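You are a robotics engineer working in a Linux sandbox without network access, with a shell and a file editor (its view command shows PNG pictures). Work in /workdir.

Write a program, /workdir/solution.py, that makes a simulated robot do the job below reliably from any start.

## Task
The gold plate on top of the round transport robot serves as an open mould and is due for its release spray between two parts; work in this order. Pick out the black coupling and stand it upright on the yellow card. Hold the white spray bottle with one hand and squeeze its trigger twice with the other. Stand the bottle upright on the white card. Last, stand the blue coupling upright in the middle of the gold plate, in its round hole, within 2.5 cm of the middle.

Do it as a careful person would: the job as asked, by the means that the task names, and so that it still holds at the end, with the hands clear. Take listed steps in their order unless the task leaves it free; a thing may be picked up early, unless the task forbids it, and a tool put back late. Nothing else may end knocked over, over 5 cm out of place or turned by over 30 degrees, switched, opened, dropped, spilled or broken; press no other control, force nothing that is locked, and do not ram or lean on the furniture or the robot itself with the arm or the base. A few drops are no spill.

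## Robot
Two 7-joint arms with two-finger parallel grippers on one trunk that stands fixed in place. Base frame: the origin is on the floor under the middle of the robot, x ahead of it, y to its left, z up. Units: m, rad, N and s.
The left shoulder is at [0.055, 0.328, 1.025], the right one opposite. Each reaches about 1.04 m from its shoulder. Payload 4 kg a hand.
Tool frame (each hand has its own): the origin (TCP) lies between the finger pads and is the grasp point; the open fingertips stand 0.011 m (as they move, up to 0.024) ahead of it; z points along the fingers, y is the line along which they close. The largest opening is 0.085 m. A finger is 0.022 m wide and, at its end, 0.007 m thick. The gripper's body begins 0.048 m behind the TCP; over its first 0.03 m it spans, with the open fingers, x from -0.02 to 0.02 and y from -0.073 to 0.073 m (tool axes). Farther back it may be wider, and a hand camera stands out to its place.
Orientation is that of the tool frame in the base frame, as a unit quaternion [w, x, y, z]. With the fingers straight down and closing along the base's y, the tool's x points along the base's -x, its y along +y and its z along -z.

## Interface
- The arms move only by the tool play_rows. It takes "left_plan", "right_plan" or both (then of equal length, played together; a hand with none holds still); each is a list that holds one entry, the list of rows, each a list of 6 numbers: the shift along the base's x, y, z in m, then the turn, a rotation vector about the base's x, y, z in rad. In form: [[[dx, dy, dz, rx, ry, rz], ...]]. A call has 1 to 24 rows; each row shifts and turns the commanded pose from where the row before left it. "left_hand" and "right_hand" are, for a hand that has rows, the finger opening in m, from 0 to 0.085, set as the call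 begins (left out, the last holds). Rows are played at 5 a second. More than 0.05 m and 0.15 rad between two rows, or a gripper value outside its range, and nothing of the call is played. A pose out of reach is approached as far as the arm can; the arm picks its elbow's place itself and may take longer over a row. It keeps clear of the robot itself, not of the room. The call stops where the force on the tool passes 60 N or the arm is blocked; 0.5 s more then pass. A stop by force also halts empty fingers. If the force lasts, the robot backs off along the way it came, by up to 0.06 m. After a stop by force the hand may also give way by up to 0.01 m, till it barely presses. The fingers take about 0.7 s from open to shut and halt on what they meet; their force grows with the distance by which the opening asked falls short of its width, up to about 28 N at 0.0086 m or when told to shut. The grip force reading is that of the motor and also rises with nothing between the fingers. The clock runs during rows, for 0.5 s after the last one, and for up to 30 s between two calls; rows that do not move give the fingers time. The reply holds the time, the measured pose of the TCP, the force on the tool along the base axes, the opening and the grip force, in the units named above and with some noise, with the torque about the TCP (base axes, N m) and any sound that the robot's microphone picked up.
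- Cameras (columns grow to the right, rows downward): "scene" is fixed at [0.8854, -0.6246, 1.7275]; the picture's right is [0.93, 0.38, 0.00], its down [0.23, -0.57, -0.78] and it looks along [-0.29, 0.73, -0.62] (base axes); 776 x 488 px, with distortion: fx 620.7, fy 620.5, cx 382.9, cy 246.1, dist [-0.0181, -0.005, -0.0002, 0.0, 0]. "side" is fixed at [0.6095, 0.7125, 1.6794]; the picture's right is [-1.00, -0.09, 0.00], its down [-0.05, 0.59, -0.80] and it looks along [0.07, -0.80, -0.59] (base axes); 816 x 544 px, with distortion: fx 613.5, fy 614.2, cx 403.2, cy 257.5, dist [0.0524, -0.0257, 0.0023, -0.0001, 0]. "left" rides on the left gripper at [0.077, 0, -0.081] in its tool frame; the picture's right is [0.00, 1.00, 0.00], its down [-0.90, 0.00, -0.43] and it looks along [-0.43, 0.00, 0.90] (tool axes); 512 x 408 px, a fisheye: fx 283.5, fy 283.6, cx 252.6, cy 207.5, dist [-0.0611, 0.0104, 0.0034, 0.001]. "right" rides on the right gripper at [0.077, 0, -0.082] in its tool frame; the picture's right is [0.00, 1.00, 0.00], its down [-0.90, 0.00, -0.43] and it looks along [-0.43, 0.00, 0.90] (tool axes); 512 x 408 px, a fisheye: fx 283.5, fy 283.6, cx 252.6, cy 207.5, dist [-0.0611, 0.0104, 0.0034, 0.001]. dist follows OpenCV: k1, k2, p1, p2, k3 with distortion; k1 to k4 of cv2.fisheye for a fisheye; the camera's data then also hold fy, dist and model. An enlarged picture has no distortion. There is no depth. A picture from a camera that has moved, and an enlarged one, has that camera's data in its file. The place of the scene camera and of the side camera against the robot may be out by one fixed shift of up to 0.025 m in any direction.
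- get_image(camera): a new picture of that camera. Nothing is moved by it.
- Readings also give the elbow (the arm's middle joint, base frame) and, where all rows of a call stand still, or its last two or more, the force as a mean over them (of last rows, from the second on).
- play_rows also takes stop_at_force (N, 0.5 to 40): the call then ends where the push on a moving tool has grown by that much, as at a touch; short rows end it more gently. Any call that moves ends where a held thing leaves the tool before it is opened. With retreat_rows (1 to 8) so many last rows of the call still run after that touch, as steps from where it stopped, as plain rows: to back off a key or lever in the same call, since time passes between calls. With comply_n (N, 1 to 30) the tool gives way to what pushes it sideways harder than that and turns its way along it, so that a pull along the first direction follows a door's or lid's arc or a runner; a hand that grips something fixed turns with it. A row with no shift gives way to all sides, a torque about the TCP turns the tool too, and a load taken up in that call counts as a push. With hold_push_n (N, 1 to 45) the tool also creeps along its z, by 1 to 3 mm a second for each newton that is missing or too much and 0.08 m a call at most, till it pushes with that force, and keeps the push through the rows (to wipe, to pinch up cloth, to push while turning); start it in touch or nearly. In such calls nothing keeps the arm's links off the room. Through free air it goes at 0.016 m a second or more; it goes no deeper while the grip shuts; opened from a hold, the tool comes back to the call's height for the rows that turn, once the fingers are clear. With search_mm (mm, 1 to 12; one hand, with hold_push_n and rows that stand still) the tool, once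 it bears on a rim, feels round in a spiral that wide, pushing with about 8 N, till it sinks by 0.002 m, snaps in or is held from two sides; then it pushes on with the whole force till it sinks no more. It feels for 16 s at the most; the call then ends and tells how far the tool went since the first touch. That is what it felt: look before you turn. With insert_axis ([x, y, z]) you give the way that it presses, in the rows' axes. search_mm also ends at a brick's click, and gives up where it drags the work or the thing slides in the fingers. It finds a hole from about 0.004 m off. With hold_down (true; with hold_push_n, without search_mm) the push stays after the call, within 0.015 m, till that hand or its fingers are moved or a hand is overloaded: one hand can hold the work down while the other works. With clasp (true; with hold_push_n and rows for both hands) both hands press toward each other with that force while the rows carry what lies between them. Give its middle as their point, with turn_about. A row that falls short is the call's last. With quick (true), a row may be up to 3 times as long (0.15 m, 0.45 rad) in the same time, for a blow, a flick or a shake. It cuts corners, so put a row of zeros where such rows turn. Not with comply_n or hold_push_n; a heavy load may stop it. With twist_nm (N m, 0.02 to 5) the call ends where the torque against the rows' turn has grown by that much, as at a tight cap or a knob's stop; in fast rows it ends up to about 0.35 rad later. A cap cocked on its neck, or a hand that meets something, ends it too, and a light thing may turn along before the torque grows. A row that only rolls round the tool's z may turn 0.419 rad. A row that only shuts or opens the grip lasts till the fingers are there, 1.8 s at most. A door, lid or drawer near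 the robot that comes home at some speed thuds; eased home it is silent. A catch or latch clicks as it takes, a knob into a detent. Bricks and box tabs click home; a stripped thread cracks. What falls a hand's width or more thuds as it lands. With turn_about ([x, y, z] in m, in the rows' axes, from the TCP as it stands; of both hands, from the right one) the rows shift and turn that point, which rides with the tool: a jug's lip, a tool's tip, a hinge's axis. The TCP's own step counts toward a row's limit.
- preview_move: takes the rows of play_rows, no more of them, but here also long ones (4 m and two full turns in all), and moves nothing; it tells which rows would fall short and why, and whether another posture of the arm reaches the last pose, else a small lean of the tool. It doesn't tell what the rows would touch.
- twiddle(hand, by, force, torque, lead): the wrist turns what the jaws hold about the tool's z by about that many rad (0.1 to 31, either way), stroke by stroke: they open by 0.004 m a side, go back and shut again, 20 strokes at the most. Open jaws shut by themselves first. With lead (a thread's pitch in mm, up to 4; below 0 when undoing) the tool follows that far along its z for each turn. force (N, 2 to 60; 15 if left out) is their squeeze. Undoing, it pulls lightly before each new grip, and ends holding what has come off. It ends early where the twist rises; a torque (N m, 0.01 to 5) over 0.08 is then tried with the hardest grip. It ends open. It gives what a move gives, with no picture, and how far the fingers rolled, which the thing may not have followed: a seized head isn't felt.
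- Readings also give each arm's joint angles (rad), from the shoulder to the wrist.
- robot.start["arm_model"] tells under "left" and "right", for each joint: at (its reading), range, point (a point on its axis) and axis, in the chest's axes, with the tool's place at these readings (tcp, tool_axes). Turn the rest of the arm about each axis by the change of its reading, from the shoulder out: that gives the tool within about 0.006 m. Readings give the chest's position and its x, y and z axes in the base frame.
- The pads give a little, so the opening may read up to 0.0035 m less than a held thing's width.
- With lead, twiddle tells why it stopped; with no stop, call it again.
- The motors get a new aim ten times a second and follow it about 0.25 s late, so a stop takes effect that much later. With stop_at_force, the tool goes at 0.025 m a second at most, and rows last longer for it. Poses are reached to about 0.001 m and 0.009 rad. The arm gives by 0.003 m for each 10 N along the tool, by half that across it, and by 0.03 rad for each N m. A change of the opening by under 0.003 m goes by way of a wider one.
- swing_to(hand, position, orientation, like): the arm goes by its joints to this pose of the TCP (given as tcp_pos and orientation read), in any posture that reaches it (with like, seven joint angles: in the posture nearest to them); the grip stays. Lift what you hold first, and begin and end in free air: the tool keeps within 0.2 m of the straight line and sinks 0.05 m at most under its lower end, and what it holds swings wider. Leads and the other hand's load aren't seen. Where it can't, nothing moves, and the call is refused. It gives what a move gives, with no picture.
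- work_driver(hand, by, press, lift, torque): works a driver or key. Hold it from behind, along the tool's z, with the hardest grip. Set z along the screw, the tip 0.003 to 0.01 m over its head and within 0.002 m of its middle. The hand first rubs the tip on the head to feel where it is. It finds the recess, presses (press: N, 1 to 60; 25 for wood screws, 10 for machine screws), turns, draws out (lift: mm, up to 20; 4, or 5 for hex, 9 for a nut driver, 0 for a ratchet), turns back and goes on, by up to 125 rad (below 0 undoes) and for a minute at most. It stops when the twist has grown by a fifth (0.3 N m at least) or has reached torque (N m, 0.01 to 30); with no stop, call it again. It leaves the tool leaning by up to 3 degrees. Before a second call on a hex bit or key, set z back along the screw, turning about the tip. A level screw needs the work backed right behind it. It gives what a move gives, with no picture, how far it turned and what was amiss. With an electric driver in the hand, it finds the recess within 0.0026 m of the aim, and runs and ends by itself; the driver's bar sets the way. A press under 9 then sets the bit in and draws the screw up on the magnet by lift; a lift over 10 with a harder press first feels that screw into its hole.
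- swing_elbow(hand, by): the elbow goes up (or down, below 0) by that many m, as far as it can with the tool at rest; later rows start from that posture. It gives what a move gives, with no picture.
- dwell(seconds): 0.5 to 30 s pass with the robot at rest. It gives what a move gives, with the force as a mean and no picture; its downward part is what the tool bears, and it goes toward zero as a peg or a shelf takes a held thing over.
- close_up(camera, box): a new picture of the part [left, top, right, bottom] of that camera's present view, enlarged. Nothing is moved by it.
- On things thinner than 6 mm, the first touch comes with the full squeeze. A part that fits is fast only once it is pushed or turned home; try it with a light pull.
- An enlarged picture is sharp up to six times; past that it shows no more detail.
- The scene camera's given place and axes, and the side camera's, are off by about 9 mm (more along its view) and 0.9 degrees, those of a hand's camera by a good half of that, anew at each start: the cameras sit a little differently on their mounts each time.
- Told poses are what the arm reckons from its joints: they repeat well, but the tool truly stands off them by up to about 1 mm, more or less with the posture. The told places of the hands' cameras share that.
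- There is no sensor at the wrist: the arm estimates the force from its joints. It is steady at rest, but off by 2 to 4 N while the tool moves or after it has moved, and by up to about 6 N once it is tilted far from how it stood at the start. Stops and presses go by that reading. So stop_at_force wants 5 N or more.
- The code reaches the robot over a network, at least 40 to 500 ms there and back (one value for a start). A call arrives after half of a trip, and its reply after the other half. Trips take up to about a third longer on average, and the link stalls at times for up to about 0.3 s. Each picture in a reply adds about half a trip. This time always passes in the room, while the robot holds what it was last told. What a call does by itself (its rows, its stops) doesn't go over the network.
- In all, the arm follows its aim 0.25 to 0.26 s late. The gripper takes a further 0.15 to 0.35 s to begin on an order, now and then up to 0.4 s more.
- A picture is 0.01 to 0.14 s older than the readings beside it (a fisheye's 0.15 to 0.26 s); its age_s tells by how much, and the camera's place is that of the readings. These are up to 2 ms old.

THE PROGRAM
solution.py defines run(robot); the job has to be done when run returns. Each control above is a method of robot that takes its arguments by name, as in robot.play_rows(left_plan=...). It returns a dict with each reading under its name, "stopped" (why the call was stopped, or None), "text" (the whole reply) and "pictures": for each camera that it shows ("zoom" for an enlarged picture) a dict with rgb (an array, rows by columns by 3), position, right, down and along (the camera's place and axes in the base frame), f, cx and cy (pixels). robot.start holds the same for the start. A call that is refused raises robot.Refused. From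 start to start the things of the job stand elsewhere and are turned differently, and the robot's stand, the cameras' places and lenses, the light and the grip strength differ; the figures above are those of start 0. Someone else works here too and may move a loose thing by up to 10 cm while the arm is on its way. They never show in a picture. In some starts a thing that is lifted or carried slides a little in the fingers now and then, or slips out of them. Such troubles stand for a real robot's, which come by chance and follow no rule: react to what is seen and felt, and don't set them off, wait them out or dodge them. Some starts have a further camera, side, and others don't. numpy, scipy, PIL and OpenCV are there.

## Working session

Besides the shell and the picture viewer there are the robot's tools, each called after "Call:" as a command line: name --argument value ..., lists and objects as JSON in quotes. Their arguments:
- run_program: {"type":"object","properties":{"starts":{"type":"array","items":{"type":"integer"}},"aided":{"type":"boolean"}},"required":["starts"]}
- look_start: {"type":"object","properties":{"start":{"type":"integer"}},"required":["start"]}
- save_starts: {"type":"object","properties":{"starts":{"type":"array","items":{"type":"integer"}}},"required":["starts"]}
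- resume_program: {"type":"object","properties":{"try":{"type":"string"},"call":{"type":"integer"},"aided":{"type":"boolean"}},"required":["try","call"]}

Start 0 reads:
time: 0.0
left_tcp_pos: [0.3736, 0.3354, 1.1293]
left_orientation: [0.0, 0.0, 1.0, 0.0]
left_force: [0.0, 0.0, 0.0]
left_ft_torque: [0.0, 0.0, 0.0]
left_finger_gap: 0.0851
left_gripper_force: 0.0
left_joint angles: [-1.892, -0.339, -1.374, 1.567, -0.332, 1.639, -2.635]
left_elbow: [0.096, 0.1891, 1.4201]
right_tcp_pos: [0.3732, -0.3362, 1.1294]
right_orientation: [0.0, 0.001, 1.0, 0.0]
right_force: [0.0, 0.0, 0.0]
right_ft_torque: [0.0, 0.0, 0.0]
right_finger_gap: 0.0851
right_gripper_force: 0.2
right_joint angles: [-1.881, -0.312, -1.396, 1.569, -0.309, 1.627, -2.665]
right_elbow: [0.0909, -0.1981, 1.4229]
chest position: [0.0001, -0.0, 1.0247]
chest axes: [[1.0, 0.0, 0.0], [0.0, 1.0, 0.0], [0.0, 0.0, 1.0]]
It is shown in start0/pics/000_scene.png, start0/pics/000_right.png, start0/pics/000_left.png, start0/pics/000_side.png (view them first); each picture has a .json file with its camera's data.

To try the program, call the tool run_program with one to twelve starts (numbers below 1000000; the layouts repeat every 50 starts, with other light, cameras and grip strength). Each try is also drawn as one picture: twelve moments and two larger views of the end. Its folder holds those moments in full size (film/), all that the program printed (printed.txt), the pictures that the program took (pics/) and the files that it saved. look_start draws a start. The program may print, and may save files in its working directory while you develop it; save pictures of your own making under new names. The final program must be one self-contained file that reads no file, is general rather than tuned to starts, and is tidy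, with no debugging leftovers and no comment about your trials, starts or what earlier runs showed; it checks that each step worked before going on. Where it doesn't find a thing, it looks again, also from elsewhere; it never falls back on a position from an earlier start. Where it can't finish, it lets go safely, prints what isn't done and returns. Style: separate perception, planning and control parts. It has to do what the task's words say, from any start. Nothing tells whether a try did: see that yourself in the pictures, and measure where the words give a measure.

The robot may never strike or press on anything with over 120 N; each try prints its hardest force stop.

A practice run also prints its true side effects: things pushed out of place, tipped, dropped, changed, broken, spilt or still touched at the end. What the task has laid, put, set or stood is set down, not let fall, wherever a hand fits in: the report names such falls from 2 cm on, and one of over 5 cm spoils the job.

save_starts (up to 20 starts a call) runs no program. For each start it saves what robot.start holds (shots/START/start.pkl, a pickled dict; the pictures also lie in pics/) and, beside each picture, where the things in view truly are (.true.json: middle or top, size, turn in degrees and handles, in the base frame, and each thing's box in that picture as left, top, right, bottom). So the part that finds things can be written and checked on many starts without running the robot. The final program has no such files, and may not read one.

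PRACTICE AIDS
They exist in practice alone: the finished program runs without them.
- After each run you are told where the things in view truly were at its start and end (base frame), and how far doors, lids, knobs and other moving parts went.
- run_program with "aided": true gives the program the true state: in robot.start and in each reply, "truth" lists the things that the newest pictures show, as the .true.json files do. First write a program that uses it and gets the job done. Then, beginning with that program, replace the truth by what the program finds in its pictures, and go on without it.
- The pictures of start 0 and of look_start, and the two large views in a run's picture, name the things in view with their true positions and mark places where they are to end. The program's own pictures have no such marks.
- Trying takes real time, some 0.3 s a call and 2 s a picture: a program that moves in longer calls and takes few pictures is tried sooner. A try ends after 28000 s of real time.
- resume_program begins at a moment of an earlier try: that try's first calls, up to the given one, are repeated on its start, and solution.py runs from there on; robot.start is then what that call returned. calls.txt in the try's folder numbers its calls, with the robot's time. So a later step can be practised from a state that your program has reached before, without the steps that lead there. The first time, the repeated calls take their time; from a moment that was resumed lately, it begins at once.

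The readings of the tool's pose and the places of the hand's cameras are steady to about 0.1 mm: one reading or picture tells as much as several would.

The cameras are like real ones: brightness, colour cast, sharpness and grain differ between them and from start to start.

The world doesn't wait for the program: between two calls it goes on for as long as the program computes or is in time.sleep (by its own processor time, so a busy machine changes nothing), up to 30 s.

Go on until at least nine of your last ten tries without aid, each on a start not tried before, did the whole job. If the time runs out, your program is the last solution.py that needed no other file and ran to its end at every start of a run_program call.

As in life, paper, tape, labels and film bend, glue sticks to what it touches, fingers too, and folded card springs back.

```bash
cd /workdir; ls -laR . | head -50; cat start0/pics/*.json; nproc; free -g; python3 -c "import cv2, scipy, numpy, sys; print(cv2.__version__, scipy.__version__, numpy.__version__, sys.version)"
```

```text
.:
total 16
drwxr-xr-x  4 agent agent 4096 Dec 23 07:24 .
drwxr-xr-x 22 root  root  4096 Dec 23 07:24 ..
drwxr-xr-x  2 agent agent 4096 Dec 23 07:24 pics
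drwxr-xr-x  3 agent agent 4096 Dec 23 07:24 start0

./pics:
total 8
drwxr-xr-x 2 agent agent 4096 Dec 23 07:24 .
drwxr-xr-x 4 agent agent 4096 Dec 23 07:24 ..

./start0:
total 12
drwxr-xr-x 3 agent agent 4096 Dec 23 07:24 .
drwxr-xr-x 4 agent agent 4096 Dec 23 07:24 ..
drwxr-xr-x 2 agent agent 4096 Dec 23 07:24 pics

./start0/pics:
total 1796
drwxr-xr-x 2 agent agent   4096 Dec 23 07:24 .
drwxr-xr-x 3 agent agent   4096 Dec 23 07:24 ..
-rw-r--r-- 1 agent agent    271 Jan  1  1970 000_left.json
-rw-r--r-- 1 agent agent 298847 Jan  1  1970 000_left.png
-rw-r--r-- 1 agent agent    271 Jan  1  1970 000_right.json
-rw-r--r-- 1 agent agent 325219 Jan  1  1970 000_right.png
-rw-r--r-- 1 agent agent    273 Jan  1  1970 000_scene.json
-rw-r--r-- 1 agent agent 560390 Jan  1  1970 000_scene.png
-rw-r--r-- 1 agent agent    278 Jan  1  1970 000_side.json
-rw-r--r-- 1 agent agent 624898 Jan  1  1970 000_side.png
{"position": [0.2968, 0.3363, 1.2113], "right": [0.0013, 1.0, 0.0001], "down": [0.9029, -0.0012, 0.4299], "along": [0.4298, -0.0004, -0.9029], "f": 283.5, "cx": 252.6, "cy": 207.5, "fy": 283.6, "dist": [-0.0611, 0.0104, 0.0034, 0.001], "model": "fisheye", "age_s": 0.195}{"position": [0.2969, -0.3366, 1.2104], "right": [0.0025, 1.0, -0.0006], "down": [0.9032, -0.002, 0.4291], "along": [0.4291, -0.0016, -0.9032], "f": 283.5, "cx": 252.6, "cy": 207.5, "fy": 283.6, "dist": [-0.0611, 0.0104, 0.0034, 0.001], "model": "fisheye", "age_s": 0.23}{"position": [0.8854, -0.6246, 1.7275], "right": [0.9268, 0.3756, 0.0], "down": [0.233, -0.5748, -0.7844], "along": [-0.2947, 0.7269, -0.6203], "f": 620.7, "cx": 382.9, "cy": 246.1, "fy": 620.5, "dist": [-0.0181, -0.005, -0.0002, 0.0, 0], "model": "radial", "age_s": 0.024}{"position": [0.6095, 0.7125, 1.6794], "right": [-0.9961, -0.0887, 0.0], "down":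 [-0.0526, 0.5911, -0.8049], "along": [0.0714, -0.8017, -0.5934], "f": 613.5, "cx": 403.2, "cy": 257.5, "fy": 614.2, "dist": [0.0524, -0.0257, 0.0023, -0.0001, 0], "model": "radial", "age_s": 0.051}2
               total        used        free      shared  buff/cache   available
Mem:               3           0           3           0           0           3
Swap:              0           0           0
4.12.0 1.16.1 2.3.5 3.13.15 (main, Aug  5 2026, 12:25:43) [GCC 15.3.0]
```

View /workdir/start0/pics/000_scene.png

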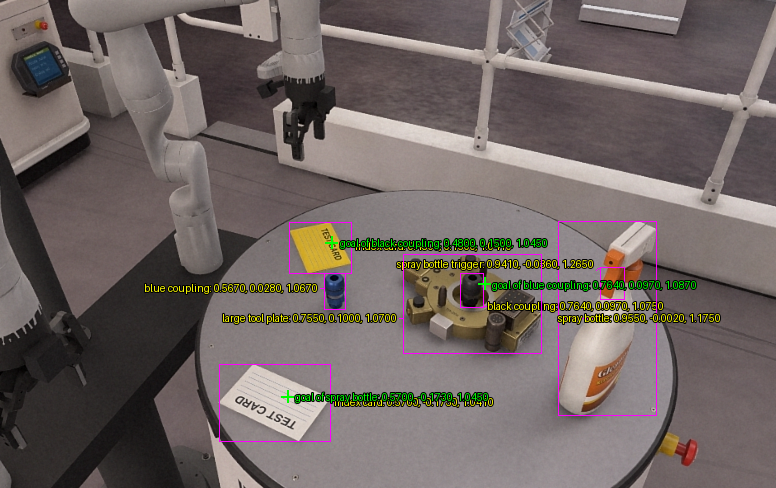

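View /workdir/start0/pics/000_side.png

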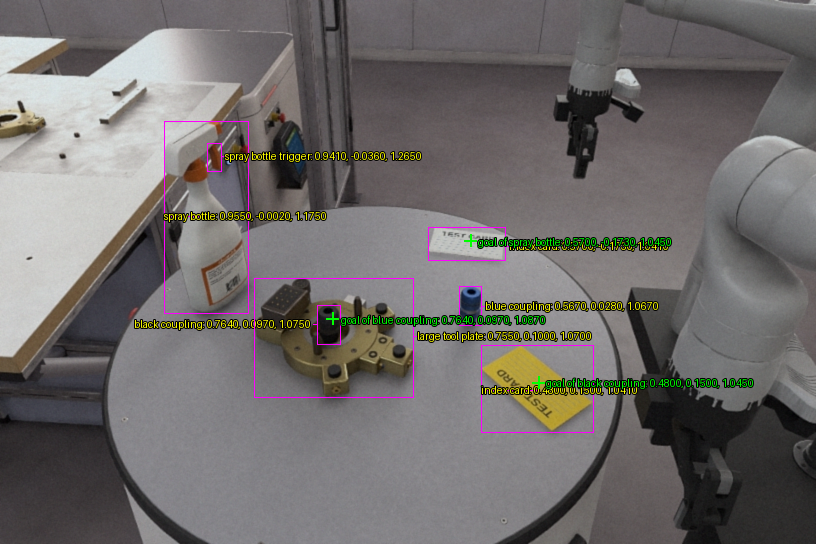

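View /workdir/start0/pics/000_left.png

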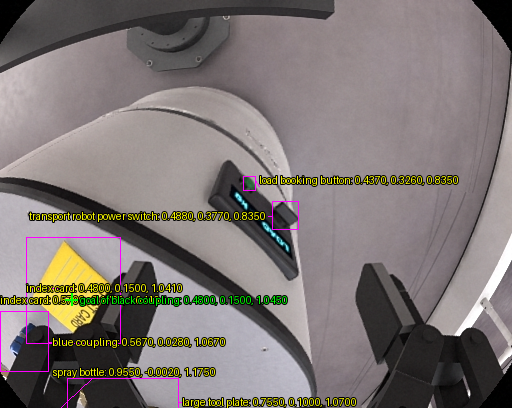

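View /workdir/start0/pics/000_right.png

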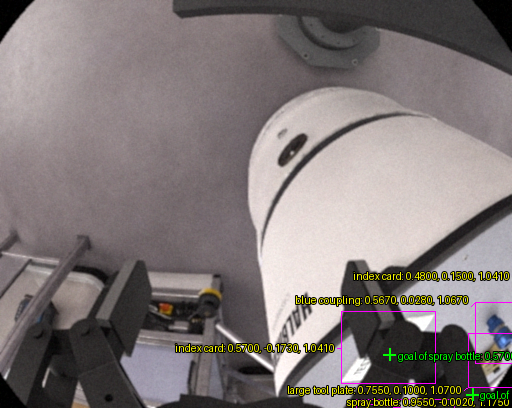

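Call:
save_starts --starts '[0,1,2,3,4,5,6,7,8,9,10,11,12,13,14,15,16,17,18,19]'

```text
shots/0: start.pkl, pics/000_scene.true.json, pics/000_right.true.json, pics/000_left.true.json, pics/000_side.true.json
shots/1: start.pkl, pics/000_scene.true.json, pics/000_right.true.json, pics/000_left.true.json, pics/000_side.true.json
shots/2: start.pkl, pics/000_scene.true.json, pics/000_right.true.json, pics/000_left.true.json, pics/000_side.true.json
shots/3: start.pkl, pics/000_scene.true.json, pics/000_right.true.json, pics/000_left.true.json, pics/000_side.true.json
shots/4: start.pkl, pics/000_scene.true.json, pics/000_right.true.json, pics/000_left.true.json, pics/000_side.true.json
shots/5: start.pkl, pics/000_scene.true.json, pics/000_right.true.json, pics/000_left.true.json, pics/000_side.true.json
shots/6: start.pkl, pics/000_scene.true.json, pics/000_right.true.json, pics/000_left.true.json, pics/000_side.true.json
shots/7: start.pkl, pics/000_scene.true.json, pics/000_right.true.json, pics/000_left.true.json, pics/000_side.true.json
shots/8: start.pkl, pics/000_scene.true.json, pics/000_right.true.json, pics/000_left.true.json, pics/000_side.true.json
shots/9: start.pkl, pics/000_scene.true.json, pics/000_right.true.json, pics/000_left.true.json, pics/000_side.true.json
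shots/10: start.pkl, pics/000_scene.true.json, pics/000_right.true.json, pics/000_left.true.json, pics/000_side.true.json
shots/11: start.pkl, pics/000_scene.true.json, pics/000_right.true.json, pics/000_left.true.json, pics/000_side.true.json
shots/12: start.pkl, pics/000_scene.true.json, pics/000_right.true.json, pics/000_left.true.json, pics/000_side.true.json
shots/13: start.pkl, pics/000_scene.true.json, pics/000_right.true.json, pics/000_left.true.json, pics/000_side.true.json
shots/14: start.pkl, pics/000_scene.true.json, pics/000_right.true.json, pics/000_left.true.json, pics/000_side.true.json
shots/15: start.pkl, pics/000_scene.true.json, pics/000_right.true.json, pics/000_left.true.json, pics/000_side.true.json
shots/16: start.pkl, pics/000_scene.true.json, pics/000_right.true.json, pics/000_left.true.json, pics/000_side.true.json
shots/17: start.pkl, pics/000_scene.true.json, pics/000_right.true.json, pics/000_left.true.json, pics/000_side.true.json
shots/18: start.pkl, pics/000_scene.true.json, pics/000_right.true.json, pics/000_left.true.json, pics/000_side.true.json
shots/19: start.pkl, pics/000_scene.true.json, pics/000_right.true.json, pics/000_left.true.json, pics/000_side.true.json
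```

```bash
cd /workdir; ls shots shots/0 shots/0/pics; cat shots/0/pics/000_scene.true.json; echo; python3 -c "
import pickle
s=pickle.load(open('shots/0/start.pkl','rb'))
for k,v in s.items():
    if k=='pictures':
        for c,p in v.items(): print(c,{a:(b.shape if a=='rgb' else b) for a,b in p.items()})
    else: print(k,':',v)
"
```

```text
shots:
0
1
10
11
12
13
14
15
16
17
18
19
2
3
4
5
6
7
8
9

shots/0:
pics
start.pkl

shots/0/pics:
000_left.json
000_left.png
000_left.true.json
000_right.json
000_right.png
000_right.true.json
000_scene.json
000_scene.png
000_scene.true.json
000_side.json
000_side.png
000_side.true.json
{"time_s": 0.0, "things": [{"name": "black coupling", "centre": [0.764, 0.097, 1.075], "size": [0.03, 0.031, 0.055], "yaw": 0.0, "tilt": 0, "foot_top_z": [1.048, 1.103], "box": [460, 273, 483, 307]}, {"name": "index card", "centre": [0.48, 0.15, 1.041], "size": [0.127, 0.076, 0.002], "yaw": -48.0, "tilt": 0, "foot_top_z": [1.04, 1.042], "box": [289, 222, 351, 273]}, {"name": "spray bottle", "centre": [0.955, -0.002, 1.175], "size": [0.111, 0.058, 0.27], "yaw": 68.0, "tilt": 0, "foot_top_z": [1.04, 1.31], "box": [558, 221, 656, 415]}, {"name": "spray bottle trigger", "centre": [0.941, -0.036, 1.265], "handles": [[0.939, -0.043, 1.26]], "moves": "turns", "axis": [0.93, -0.37, 0.0], "pivot": [0.943, -0.032, 1.288], "now": -0.0, "shut_open": [0.0, 20.0], "box": [600, 267, 624, 299]}, {"name": "index card", "centre": [0.57, -0.173, 1.041], "size": [0.127, 0.076, 0.002], "yaw": 174.0, "tilt": 0, "foot_top_z": [1.04, 1.042], "box": [219, 364, 330, 441]}, {"name": "blue coupling", "centre": [0.567, 0.028, 1.067], "size": [0.03, 0.031, 0.055], "yaw": -88.0, "tilt": 0, "foot_top_z": [1.04, 1.095], "box": [324, 273, 345, 309]}, {"name": "large tool plate",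 "centre": [0.755, 0.1, 1.07], "size": [0.227, 0.18, 0.061], "yaw": -20.0, "tilt": 0, "foot_top_z": [1.04, 1.101], "box": [403, 254, 541, 353]}, {"name": "load booking button", "centre": [0.437, 0.326, 0.835], "handles": [[0.434, 0.329, 0.835]], "moves": "slides", "axis": [0.66, -0.75, 0.0], "now": -0.0, "shut_open": [0.0, 0.004]}, {"name": "transport robot power switch", "centre": [0.488, 0.377, 0.835], "handles": [[0.484, 0.382, 0.835]], "moves": "turns", "axis": [0.66, -0.75, 0.0], "pivot": [0.496, 0.368, 0.835], "now": 90.0, "shut_open": [0.0, 90.0]}]}
stopped : None
text : time: 0.0
left_tcp_pos: [0.3736, 0.3354, 1.1293]
left_orientation: [0.0, 0.0, 1.0, 0.0]
left_force: [0.0, 0.0, 0.0]
left_ft_torque: [0.0, 0.0, 0.0]
left_finger_gap: 0.0851
left_gripper_force: 0.0
left_joint angles: [-1.892, -0.339, -1.374, 1.567, -0.332, 1.639, -2.635]
left_elbow: [0.096, 0.1891, 1.4201]
right_tcp_pos: [0.3732, -0.3362, 1.1294]
right_orientation: [0.0, 0.001, 1.0, 0.0]
right_force: [0.0, 0.0, 0.0]
right_ft_torque: [0.0, 0.0, 0.0]
right_finger_gap: 0.0851
right_gripper_force: 0.2
right_joint angles: [-1.881, -0.312, -1.396, 1.569, -0.309, 1.627, -2.665]
right_elbow: [0.0909, -0.1981, 1.4229]
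chest position: [0.0001, -0.0, 1.0247]
chest axes: [[1.0, 0.0, 0.0], [0.0, 1.0, 0.0], [0.0, 0.0, 1.0]]
time : 0.0
left_tcp_pos : [0.3736, 0.3354, 1.1293]
left_orientation : [0.0, 0.0, 1.0, 0.0]
left_force : [0.0, 0.0, 0.0]
left_ft_torque : [0.0, 0.0, 0.0]
left_finger_gap : 0.0851
left_gripper_force : 0.0
left_joint angles : [-1.892, -0.339, -1.374, 1.567, -0.332, 1.639, -2.635]
left_elbow : [0.096, 0.1891, 1.4201]
right_tcp_pos : [0.3732, -0.3362, 1.1294]
right_orientation : [0.0, 0.001, 1.0, 0.0]
right_force : [0.0, 0.0, 0.0]
right_ft_torque : [0.0, 0.0, 0.0]
right_finger_gap : 0.0851
right_gripper_force : 0.2
right_joint angles : [-1.881, -0.312, -1.396, 1.569, -0.309, 1.627, -2.665]
right_elbow : [0.0909, -0.1981, 1.4229]
chest position : [0.0001, -0.0, 1.0247]
chest axes : [[1.0, 0.0, 0.0], [0.0, 1.0, 0.0], [0.0, 0.0, 1.0]]
scene {'position': array([ 0.8854, -0.6246,  1.7275]), 'right': array([0.9268, 0.3756, 0.    ]), 'down': array([ 0.233 , -0.5748, -0.7844]), 'along': array([-0.2947,  0.7269, -0.6203]), 'f': 620.7, 'cx': 382.9, 'cy': 246.1, 'fy': 620.5, 'dist': array([-0.0181, -0.005 , -0.0002,  0.    ,  0.    ]), 'model': 'radial', 'age_s': 0.024, 'rgb': (488, 776, 3)}
right {'position': array([ 0.2969, -0.3366,  1.2104]), 'right': array([ 2.5e-03,  1.0e+00, -6.0e-04]), 'down': array([ 0.9032, -0.002 ,  0.4291]), 'along': array([ 0.4291, -0.0016, -0.9032]), 'f': 283.5, 'cx': 252.6, 'cy': 207.5, 'fy': 283.6, 'dist': array([-0.0611,  0.0104,  0.0034,  0.001 ]), 'model': 'fisheye', 'age_s': 0.23, 'rgb': (408, 512, 3)}
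left {'position': array([0.2968, 0.3363, 1.2113]), 'right': array([1.3e-03, 1.0e+00, 1.0e-04]), 'down': array([ 0.9029, -0.0012,  0.4299]), 'along': array([ 4.298e-01, -4.000e-04, -9.029e-01]), 'f': 283.5, 'cx': 252.6, 'cy': 207.5, 'fy': 283.6, 'dist': array([-0.0611,  0.0104,  0.0034,  0.001 ]), 'model': 'fisheye', 'age_s': 0.195, 'rgb': (408, 512, 3)}
side {'position': array([0.6095, 0.7125, 1.6794]), 'right': array([-0.9961, -0.0887,  0.    ]), 'down': array([-0.0526,  0.5911, -0.8049]), 'along': array([ 0.0714, -0.8017, -0.5934]), 'f': 613.5, 'cx': 403.2, 'cy': 257.5, 'fy': 614.2, 'dist': array([ 0.0524, -0.0257,  0.0023, -0.0001,  0.    ]), 'model': 'radial', 'age_s': 0.051, 'rgb': (544, 816, 3)}
arm_model : {'left': {'at': [-1.89246, -0.33842, -1.3741, 1.56748, -0.33214, 1.63852, -2.63492], 'range': [[-3.05433, 3.05433], [-2.19911, 2.19911], [-3.05433, 3.05433], [0.03491, 2.53073], [-3.05433, 3.05433], [-2.04204, 2.04204], [-3.05433, 3.05433]], 'point': [[0.06, 0.33, -0.1284], [0.0549, 0.3283, 0.0], [0.0709, 0.26, 0.1984], [0.0961, 0.1886, 0.3948], [0.281, 0.2842, 0.4069], [0.3735, 0.3353, 0.4141], [0.3736, 0.3353, 0.2467]], 'axis': [[0.0, 0.0, -1.0], [-0.9487, -0.3162, 0.0], [0.105, -0.315, 0.9433], [-0.4779, 0.8158, 0.3256], [0.8724, 0.4839, 0.0681], [-0.4851, 0.8745, 0.0003], [0.0003, 0.0005, -1.0]], 'slides': [False, False, False, False, False, False, False], 'tcp': [0.3736, 0.3353, 0.1046], 'tool_axes': [[-1.0, 0.0002, -0.0003], [0.0002, 1.0, 0.0005], [0.0003, 0.0005, -1.0]]}, 'right': {'at': [-1.88216, -0.31311, -1.39609, 1.56835, -0.30857, 1.62717, -2.66599], 'range': [[-3.05433, 3.05433], [-2.19911, 2.19911], [-3.05433, 3.05433], [0.03491, 2.53073], [-3.05433, 3.05433], [-2.04204, 2.04204], [-3.05433, 3.05433]], 'point': [[0.06, -0.33, -0.1284], [0.0549, -0.3284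, 0.0], [0.0687, -0.2647, 0.2001], [0.0914, -0.1977, 0.3984], [0.2792, -0.2878, 0.4081], [0.3732, -0.3362, 0.414], [0.3732, -0.3361, 0.2465]], 'axis': [[0.0, 0.0, 1.0], [0.9519, -0.3064, 0.0], [-0.0944, -0.2933, -0.9514], [0.4524, 0.8386, -0.3034], [-0.887, 0.4583, -0.0559], [0.4591, 0.8884, -0.0003], [0.0005, 0.0, 1.0]], 'slides': [False, False, False, False, False, False, False], 'tcp': [0.3731, -0.3361, 0.1045], 'tool_axes': [[-1.0, 0.0013, 0.0005], [0.0013, 1.0, 0.0], [-0.0005, 0.0, -1.0]]}}
```

Call:
save_starts --starts '[20,21,22,23,24,25,26,27,28,29,30,31,32,33,34,35,36,37,38,39]'

```text
shots/20: start.pkl, pics/000_scene.true.json, pics/000_right.true.json, pics/000_left.true.json, pics/000_side.true.json
shots/21: start.pkl, pics/000_scene.true.json, pics/000_right.true.json, pics/000_left.true.json, pics/000_side.true.json
shots/22: start.pkl, pics/000_scene.true.json, pics/000_right.true.json, pics/000_left.true.json, pics/000_side.true.json
shots/23: start.pkl, pics/000_scene.true.json, pics/000_right.true.json, pics/000_left.true.json, pics/000_side.true.json
shots/24: start.pkl, pics/000_scene.true.json, pics/000_right.true.json, pics/000_left.true.json, pics/000_side.true.json
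shots/25: start.pkl, pics/000_scene.true.json, pics/000_right.true.json, pics/000_left.true.json, pics/000_side.true.json
shots/26: start.pkl, pics/000_scene.true.json, pics/000_right.true.json, pics/000_left.true.json, pics/000_side.true.json
shots/27: start.pkl, pics/000_scene.true.json, pics/000_right.true.json, pics/000_left.true.json, pics/000_side.true.json
shots/28: start.pkl, pics/000_scene.true.json, pics/000_right.true.json, pics/000_left.true.json, pics/000_side.true.json
shots/29: start.pkl, pics/000_scene.true.json, pics/000_right.true.json, pics/000_left.true.json, pics/000_side.true.json
shots/30: start.pkl, pics/000_scene.true.json, pics/000_right.true.json, pics/000_left.true.json, pics/000_side.true.json
shots/31: start.pkl, pics/000_scene.true.json, pics/000_right.true.json, pics/000_left.true.json, pics/000_side.true.json
shots/32: start.pkl, pics/000_scene.true.json, pics/000_right.true.json, pics/000_left.true.json, pics/000_side.true.json
shots/33: start.pkl, pics/000_scene.true.json, pics/000_right.true.json, pics/000_left.true.json, pics/000_side.true.json
shots/34: start.pkl, pics/000_scene.true.json, pics/000_right.true.json, pics/000_left.true.json, pics/000_side.true.json
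shots/35: start.pkl, pics/000_scene.true.json, pics/000_right.true.json, pics/000_left.true.json, pics/000_side.true.json
shots/36: start.pkl, pics/000_scene.true.json, pics/000_right.true.json, pics/000_left.true.json, pics/000_side.true.json
shots/37: start.pkl, pics/000_scene.true.json, pics/000_right.true.json, pics/000_left.true.json, pics/000_side.true.json
shots/38: start.pkl, pics/000_scene.true.json, pics/000_right.true.json, pics/000_left.true.json, pics/000_side.true.json
shots/39: start.pkl, pics/000_scene.true.json, pics/000_right.true.json, pics/000_left.true.json, pics/000_side.true.json
```

```bash
cd /workdir; mkdir -p dev; cat > dev/summ.py <<'E'
import json,glob,pickle,os,sys
for s in sorted(int(x) for x in os.listdir('shots')):
    st=pickle.load(open(f'shots/{s}/start.pkl','rb'))
    t=json.load(open(f'shots/{s}/pics/000_scene.true.json'))['things']
    out=f"{s:2d} {'S' if 'side' in st['pictures'] else '-'} ch{st['chest position'][2]:.3f} tz{st['left_tcp_pos'][2]:.2f} "
    for n in ['black coupling','blue coupling','large tool plate','spray bottle','index card']:
        for x in t:
            if x['name']==n: out+=f"|{n.split()[0][:3]} {x['centre'][0]:.2f},{x['centre'][1]:+.2f},{x['foot_top_z'][0]:.3f} {x['yaw']:+4.0f} "
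    print(out, [x['name'] for x in t if x['name'] not in ['black coupling','blue coupling','large tool plate','spray bottle','index card','spray bottle trigger','load booking button','transport robot power switch']])
E
python3 dev/summ.py
python3 - <<'E'
import pickle,numpy as np,cv2
for k in range(2):
    ims=[]
    for s in range(k*9,k*9+9):
        st=pickle.load(open(f'/workdir/shots/{s}/start.pkl','rb'))
        p=st['pictures']['scene']; print(s,p['rgb'].shape,p['position'],p['f'])
        im=cv2.resize(p['rgb'],(640,402))[:,:,::-1].copy(); cv2.putText(im,str(s),(5,25),0,1,(0,0,255),2); ims.append(im)
    cv2.imwrite(f'/workdir/dev/m{k}.png',np.vstack([np.hstack(ims[i*3:i*3+3]) for i in range(3)]))
E
```

```text
 0 S ch1.025 tz1.13 |bla 0.76,+0.10,1.048   +0 |blu 0.57,+0.03,1.040  -88 |lar 0.76,+0.10,1.040  -20 |spr 0.95,-0.00,1.040  +68 |ind 0.48,+0.15,1.040  -48 |ind 0.57,-0.17,1.040 +174  []
 1 S ch1.025 tz1.13 |bla 0.75,+0.02,1.048  -45 |blu 0.66,+0.33,1.040 -171 |lar 0.75,+0.03,1.040  -65 |spr 0.66,-0.14,1.040 +123 |ind 0.54,+0.19,1.040 +146 |ind 0.52,-0.08,1.040  -96  []
 2 S ch1.025 tz1.13 |bla 0.77,+0.07,1.048  -45 |blu 0.70,+0.25,1.040  -45 |lar 0.77,+0.08,1.040  -65 |spr 0.72,-0.16,1.040  -90 |ind 0.57,+0.15,1.040  +45 |ind 0.57,-0.11,1.040  +39  []
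 3 S ch1.025 tz1.13 |bla 0.79,+0.13,1.048  -45 |blu 0.55,+0.15,1.040 -178 |lar 0.78,+0.14,1.040  -65 |spr 0.89,-0.08,1.040 +118 |ind 0.51,+0.03,1.040 -135 |ind 0.56,-0.19,1.040  +51  []
 4 S ch1.025 tz1.13 |bla 0.77,+0.18,1.048  -45 |blu 0.65,+0.34,1.040  -66 |lar 0.77,+0.19,1.040  -65 |spr 0.69,-0.26,1.040  +88 |ind 0.57,+0.05,1.040  -67 |ind 0.55,-0.16,1.040  -74  []
 5 S ch1.025 tz1.13 |bla 0.72,+0.07,1.048  -45 |blu 0.74,+0.29,1.040  -29 |lar 0.72,+0.07,1.040  -65 |spr 0.82,-0.20,1.040  -52 |ind 0.48,+0.01,1.040  +46 |ind 0.61,-0.08,1.040  -43  []
 6 S ch1.025 tz1.13 |bla 0.79,+0.13,1.048  -45 |blu 0.67,+0.27,1.040  -21 |lar 0.79,+0.14,1.040  -65 |spr 0.71,-0.20,1.040   +7 |ind 0.51,+0.06,1.040 -102 |ind 0.57,-0.12,1.040 +174  []
 7 S ch1.025 tz1.13 |bla 0.81,+0.23,1.048  -45 |blu 0.74,+0.40,1.040  -45 |lar 0.81,+0.23,1.040  -65 |spr 0.69,-0.15,1.040 -107 |ind 0.67,+0.12,1.040  -42 |ind 0.57,+0.01,1.040  -32  []
 8 S ch1.025 tz1.13 |bla 0.70,+0.07,1.048  -45 |blu 0.65,+0.29,1.040 +120 |lar 0.70,+0.08,1.040  -65 |spr 0.67,-0.24,1.040  +93 |ind 0.42,+0.12,1.040  +76 |ind 0.57,-0.11,1.040  -93  []
 9 S ch1.025 tz1.13 |bla 0.62,-0.01,1.048   +0 |blu 0.48,+0.21,1.040  +64 |lar 0.61,-0.01,1.040  -20 |spr 0.87,-0.19,1.040 +142 |ind 0.42,-0.10,1.040  +90 |ind 0.49,-0.23,1.040   +0  []
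10 S ch1.025 tz1.13 |bla 0.61,+0.02,1.048  -45 |blu 0.71,+0.29,1.040 +106 |lar 0.61,+0.03,1.040  -65 |spr 0.76,-0.15,1.040  -16 |ind 0.41,+0.10,1.040  +45 |ind 0.45,-0.15,1.040  -45  []
11 S ch1.025 tz1.13 |bla 0.65,-0.01,1.048  -45 |blu 0.52,+0.13,1.040  +61 |lar 0.64,-0.00,1.040  -65 |spr 0.72,-0.31,1.040  -25 |ind 0.41,-0.02,1.040 +137 |ind 0.50,-0.17,1.040  -84  []
12 S ch1.025 tz1.13 |bla 0.73,+0.14,1.048  -45 |blu 0.57,+0.24,1.040  +34 |lar 0.73,+0.15,1.040  -65 |spr 0.87,-0.05,1.040 -173 |ind 0.48,+0.07,1.040  +93 |ind 0.53,-0.14,1.040 +114  []
13 S ch1.025 tz1.13 |bla 0.72,+0.06,1.048  -45 |blu 0.59,+0.21,1.040 -121 |lar 0.71,+0.07,1.040  -65 |spr 0.82,-0.12,1.040 -105 |ind 0.41,+0.03,1.040 +144 |ind 0.55,-0.23,1.040  -93  []
14 S ch1.025 tz1.13 |bla 0.59,+0.05,1.048   +0 |blu 0.48,+0.23,1.040  -86 |lar 0.58,+0.05,1.040  -20 |spr 0.92,-0.06,1.040  -73 |ind 0.39,-0.04,1.040  +90 |ind 0.54,-0.20,1.040 +142  []
15 S ch1.025 tz1.13 |bla 0.73,-0.00,1.048  -45 |blu 0.82,+0.19,1.040 -111 |lar 0.72,+0.01,1.040  -65 |spr 0.72,-0.30,1.040 +156 |ind 0.53,+0.08,1.040  +45 |ind 0.54,-0.11,1.040  -76  []
16 S ch1.025 tz1.13 |bla 0.79,+0.12,1.048  -45 |blu 0.58,+0.12,1.040  +51 |lar 0.79,+0.13,1.040  -65 |spr 0.81,-0.19,1.040  -50 |ind 0.58,+0.26,1.040 +107 |ind 0.48,+0.06,1.040 +140  []
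17 S ch1.025 tz1.13 |bla 0.74,+0.15,1.048  -45 |blu 0.68,+0.34,1.040 +106 |lar 0.73,+0.16,1.040  -65 |spr 0.76,-0.24,1.040  -44 |ind 0.47,+0.15,1.040  -48 |ind 0.55,+0.02,1.040 -103  []
18 S ch1.025 tz1.13 |bla 0.71,+0.07,1.048  -45 |blu 0.72,+0.28,1.040  -41 |lar 0.70,+0.07,1.040  -65 |spr 0.78,-0.30,1.040 +156 |ind 0.51,+0.14,1.040  +45 |ind 0.49,-0.09,1.040   -1  []
19 S ch1.025 tz1.13 |bla 0.72,+0.13,1.048  -45 |blu 0.82,+0.27,1.040 -102 |lar 0.71,+0.14,1.040  -65 |spr 0.62,-0.15,1.040 -153 |ind 0.52,+0.21,1.040  +45 |ind 0.47,-0.05,1.040  -71  []
20 S ch1.025 tz1.13 |bla 0.67,+0.10,1.048  -45 |blu 0.60,+0.28,1.040  -45 |lar 0.67,+0.11,1.040  -65 |spr 0.79,-0.29,1.040  +28 |ind 0.47,+0.18,1.040  +45 |ind 0.51,-0.01,1.040  -54  []
21 S ch1.025 tz1.13 |bla 0.62,+0.01,1.048   +0 |blu 0.49,+0.21,1.040 +153 |lar 0.61,+0.01,1.040  -20 |spr 0.84,-0.15,1.040 -105 |ind 0.42,-0.08,1.040  +90 |ind 0.46,-0.21,1.040 +173  []
22 S ch1.025 tz1.13 |bla 0.76,+0.01,1.048  -45 |blu 0.67,+0.22,1.040  -38 |lar 0.76,+0.02,1.040  -65 |spr 0.76,-0.25,1.040  -74 |ind 0.56,+0.13,1.040 -118 |ind 0.60,-0.20,1.040 -141  []
23 S ch1.025 tz1.13 |bla 0.72,+0.06,1.048  -45 |blu 0.62,+0.30,1.040 -142 |lar 0.71,+0.06,1.040  -65 |spr 0.76,-0.16,1.040 -137 |ind 0.42,+0.02,1.040  +92 |ind 0.58,-0.11,1.040 +164  []
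24 S ch1.025 tz1.13 |bla 0.76,+0.01,1.048  -45 |blu 0.73,+0.27,1.040  -77 |lar 0.76,+0.02,1.040  -65 |spr 0.89,-0.12,1.040  +58 |ind 0.54,+0.21,1.040 -178 |ind 0.62,-0.18,1.040  +82  []
25 S ch1.025 tz1.13 |bla 0.67,+0.01,1.048  -45 |blu 0.80,+0.23,1.040  +17 |lar 0.67,+0.02,1.040  -65 |spr 0.75,-0.27,1.040  +27 |ind 0.47,+0.09,1.040  +45 |ind 0.52,-0.16,1.040  -45  []
26 S ch1.025 tz1.13 |bla 0.72,+0.05,1.048  -45 |blu 0.80,+0.26,1.040  -88 |lar 0.72,+0.06,1.040  -65 |spr 0.87,-0.20,1.040 -123 |ind 0.53,+0.12,1.040  +45 |ind 0.68,-0.19,1.040 +130  []
27 S ch1.025 tz1.13 |bla 0.65,+0.13,1.048  -45 |blu 0.72,+0.30,1.040 -110 |lar 0.64,+0.14,1.040  -65 |spr 0.67,-0.20,1.040 -139 |ind 0.43,+0.05,1.040  +48 |ind 0.53,-0.08,1.040  +89  []
28 S ch1.025 tz1.13 |bla 0.80,+0.21,1.048  -45 |blu 0.69,+0.39,1.040  +51 |lar 0.79,+0.22,1.040  -65 |spr 0.74,-0.23,1.040  +62 |ind 0.60,+0.29,1.040  +45 |ind 0.63,-0.08,1.040  -19  []
29 S ch1.025 tz1.13 |bla 0.72,+0.20,1.048  -45 |blu 0.54,+0.18,1.040 -122 |lar 0.72,+0.21,1.040  -65 |spr 0.67,-0.06,1.040 +116 |ind 0.49,+0.08,1.040  -59 |ind 0.50,-0.06,1.040  -43  []
30 S ch1.025 tz1.13 |bla 0.79,+0.05,1.048  -45 |blu 0.73,+0.36,1.040 -172 |lar 0.79,+0.06,1.040  -65 |spr 0.73,-0.22,1.040  +68 |ind 0.59,+0.18,1.040  -63 |ind 0.50,+0.01,1.040  -30  []
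31 S ch1.025 tz1.13 |bla 0.65,+0.06,1.048  -45 |blu 0.60,+0.26,1.040  +67 |lar 0.64,+0.07,1.040  -65 |spr 0.70,-0.23,1.040  -64 |ind 0.45,+0.13,1.040  +45 |ind 0.49,-0.12,1.040  -45  []
32 S ch1.025 tz1.13 |bla 0.67,+0.18,1.048   +0 |blu 0.49,+0.25,1.040   +0 |lar 0.66,+0.18,1.040  -20 |spr 0.91,-0.15,1.040 -168 |ind 0.47,+0.09,1.040  +90 |ind 0.47,-0.07,1.040  -47  []
33 S ch1.025 tz1.13 |bla 0.64,+0.05,1.048  -45 |blu 0.70,+0.32,1.040 -173 |lar 0.64,+0.06,1.040  -65 |spr 0.72,-0.18,1.040 +101 |ind 0.44,+0.13,1.040  +45 |ind 0.48,-0.12,1.040  -45  []
34 S ch1.025 tz1.13 |bla 0.77,+0.00,1.048  -45 |blu 0.70,+0.26,1.040 -162 |lar 0.77,+0.01,1.040  -65 |spr 0.73,-0.24,1.040 +162 |ind 0.47,+0.05,1.040 -149 |ind 0.51,-0.07,1.040  +31  []
35 S ch1.025 tz1.13 |bla 0.76,+0.01,1.048  -45 |blu 0.69,+0.23,1.040 -114 |lar 0.76,+0.02,1.040  -65 |spr 0.67,-0.25,1.040 +139 |ind 0.56,+0.13,1.040 -133 |ind 0.50,-0.10,1.040 +158  []
36 S ch1.025 tz1.13 |bla 0.71,+0.06,1.048  -45 |blu 0.68,+0.32,1.040 -136 |lar 0.70,+0.07,1.040  -65 |spr 0.71,-0.19,1.040  +40 |ind 0.52,+0.21,1.040 +162 |ind 0.51,-0.06,1.040  -71  []
37 S ch1.025 tz1.13 |bla 0.66,+0.07,1.048  -45 |blu 0.70,+0.32,1.040 -163 |lar 0.66,+0.08,1.040  -65 |spr 0.69,-0.18,1.040 -157 |ind 0.46,+0.15,1.040  +45 |ind 0.47,-0.03,1.040  -17  []
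38 S ch1.025 tz1.13 |bla 0.80,+0.14,1.048  -45 |blu 0.70,+0.32,1.040 +154 |lar 0.79,+0.14,1.040  -65 |spr 0.80,-0.19,1.040 +173 |ind 0.53,+0.11,1.040  +62 |ind 0.60,-0.07,1.040  +48  []
39 S ch1.025 tz1.13 |bla 0.76,+0.10,1.048  -45 |blu 0.64,+0.24,1.040 +108 |lar 0.76,+0.11,1.040  -65 |spr 0.80,-0.17,1.040 -179 |ind 0.43,+0.04,1.040 +132 |ind 0.62,-0.11,1.040 +137  []
0 (488, 776, 3) [ 0.8854 -0.6246  1.7275] 620.7
1 (488, 776, 3) [0.8589 0.6952 1.65  ] 550.1
2 (488, 776, 3) [0.3282 0.5684 1.8836] 645.7
3 (488, 776, 3) [ 1.4698 -0.4447  1.8871] 645.7
4 (488, 776, 3) [ 1.0769 -0.4003  1.7663] 645.7
5 (488, 776, 3) [0.4434 0.4855 1.8753] 541.9
6 (488, 776, 3) [0.758  1.0542 1.8627] 645.7
7 (488, 776, 3) [ 1.2027 -0.2383  1.7919] 602.5
8 (488, 776, 3) [ 1.1336 -0.1727  1.734 ] 535.0
9 (488, 776, 3) [1.1101 0.4804 2.1509] 645.7
10 (488, 776, 3) [ 0.6998 -0.5796  1.7502] 645.7
11 (488, 776, 3) [0.988  0.4127 1.7437] 615.7
12 (488, 776, 3) [0.7388 1.0487 1.7966] 645.7
13 (488, 776, 3) [1.062  0.129  1.8354] 453.5
14 (488, 776, 3) [0.6374 0.5834 1.8205] 516.7
15 (488, 776, 3) [0.9918 0.2743 1.893 ] 481.4
16 (488, 776, 3) [0.9238 0.4979 1.8275] 564.9
17 (488, 776, 3) [1.1432 0.1331 1.7998] 461.6
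```

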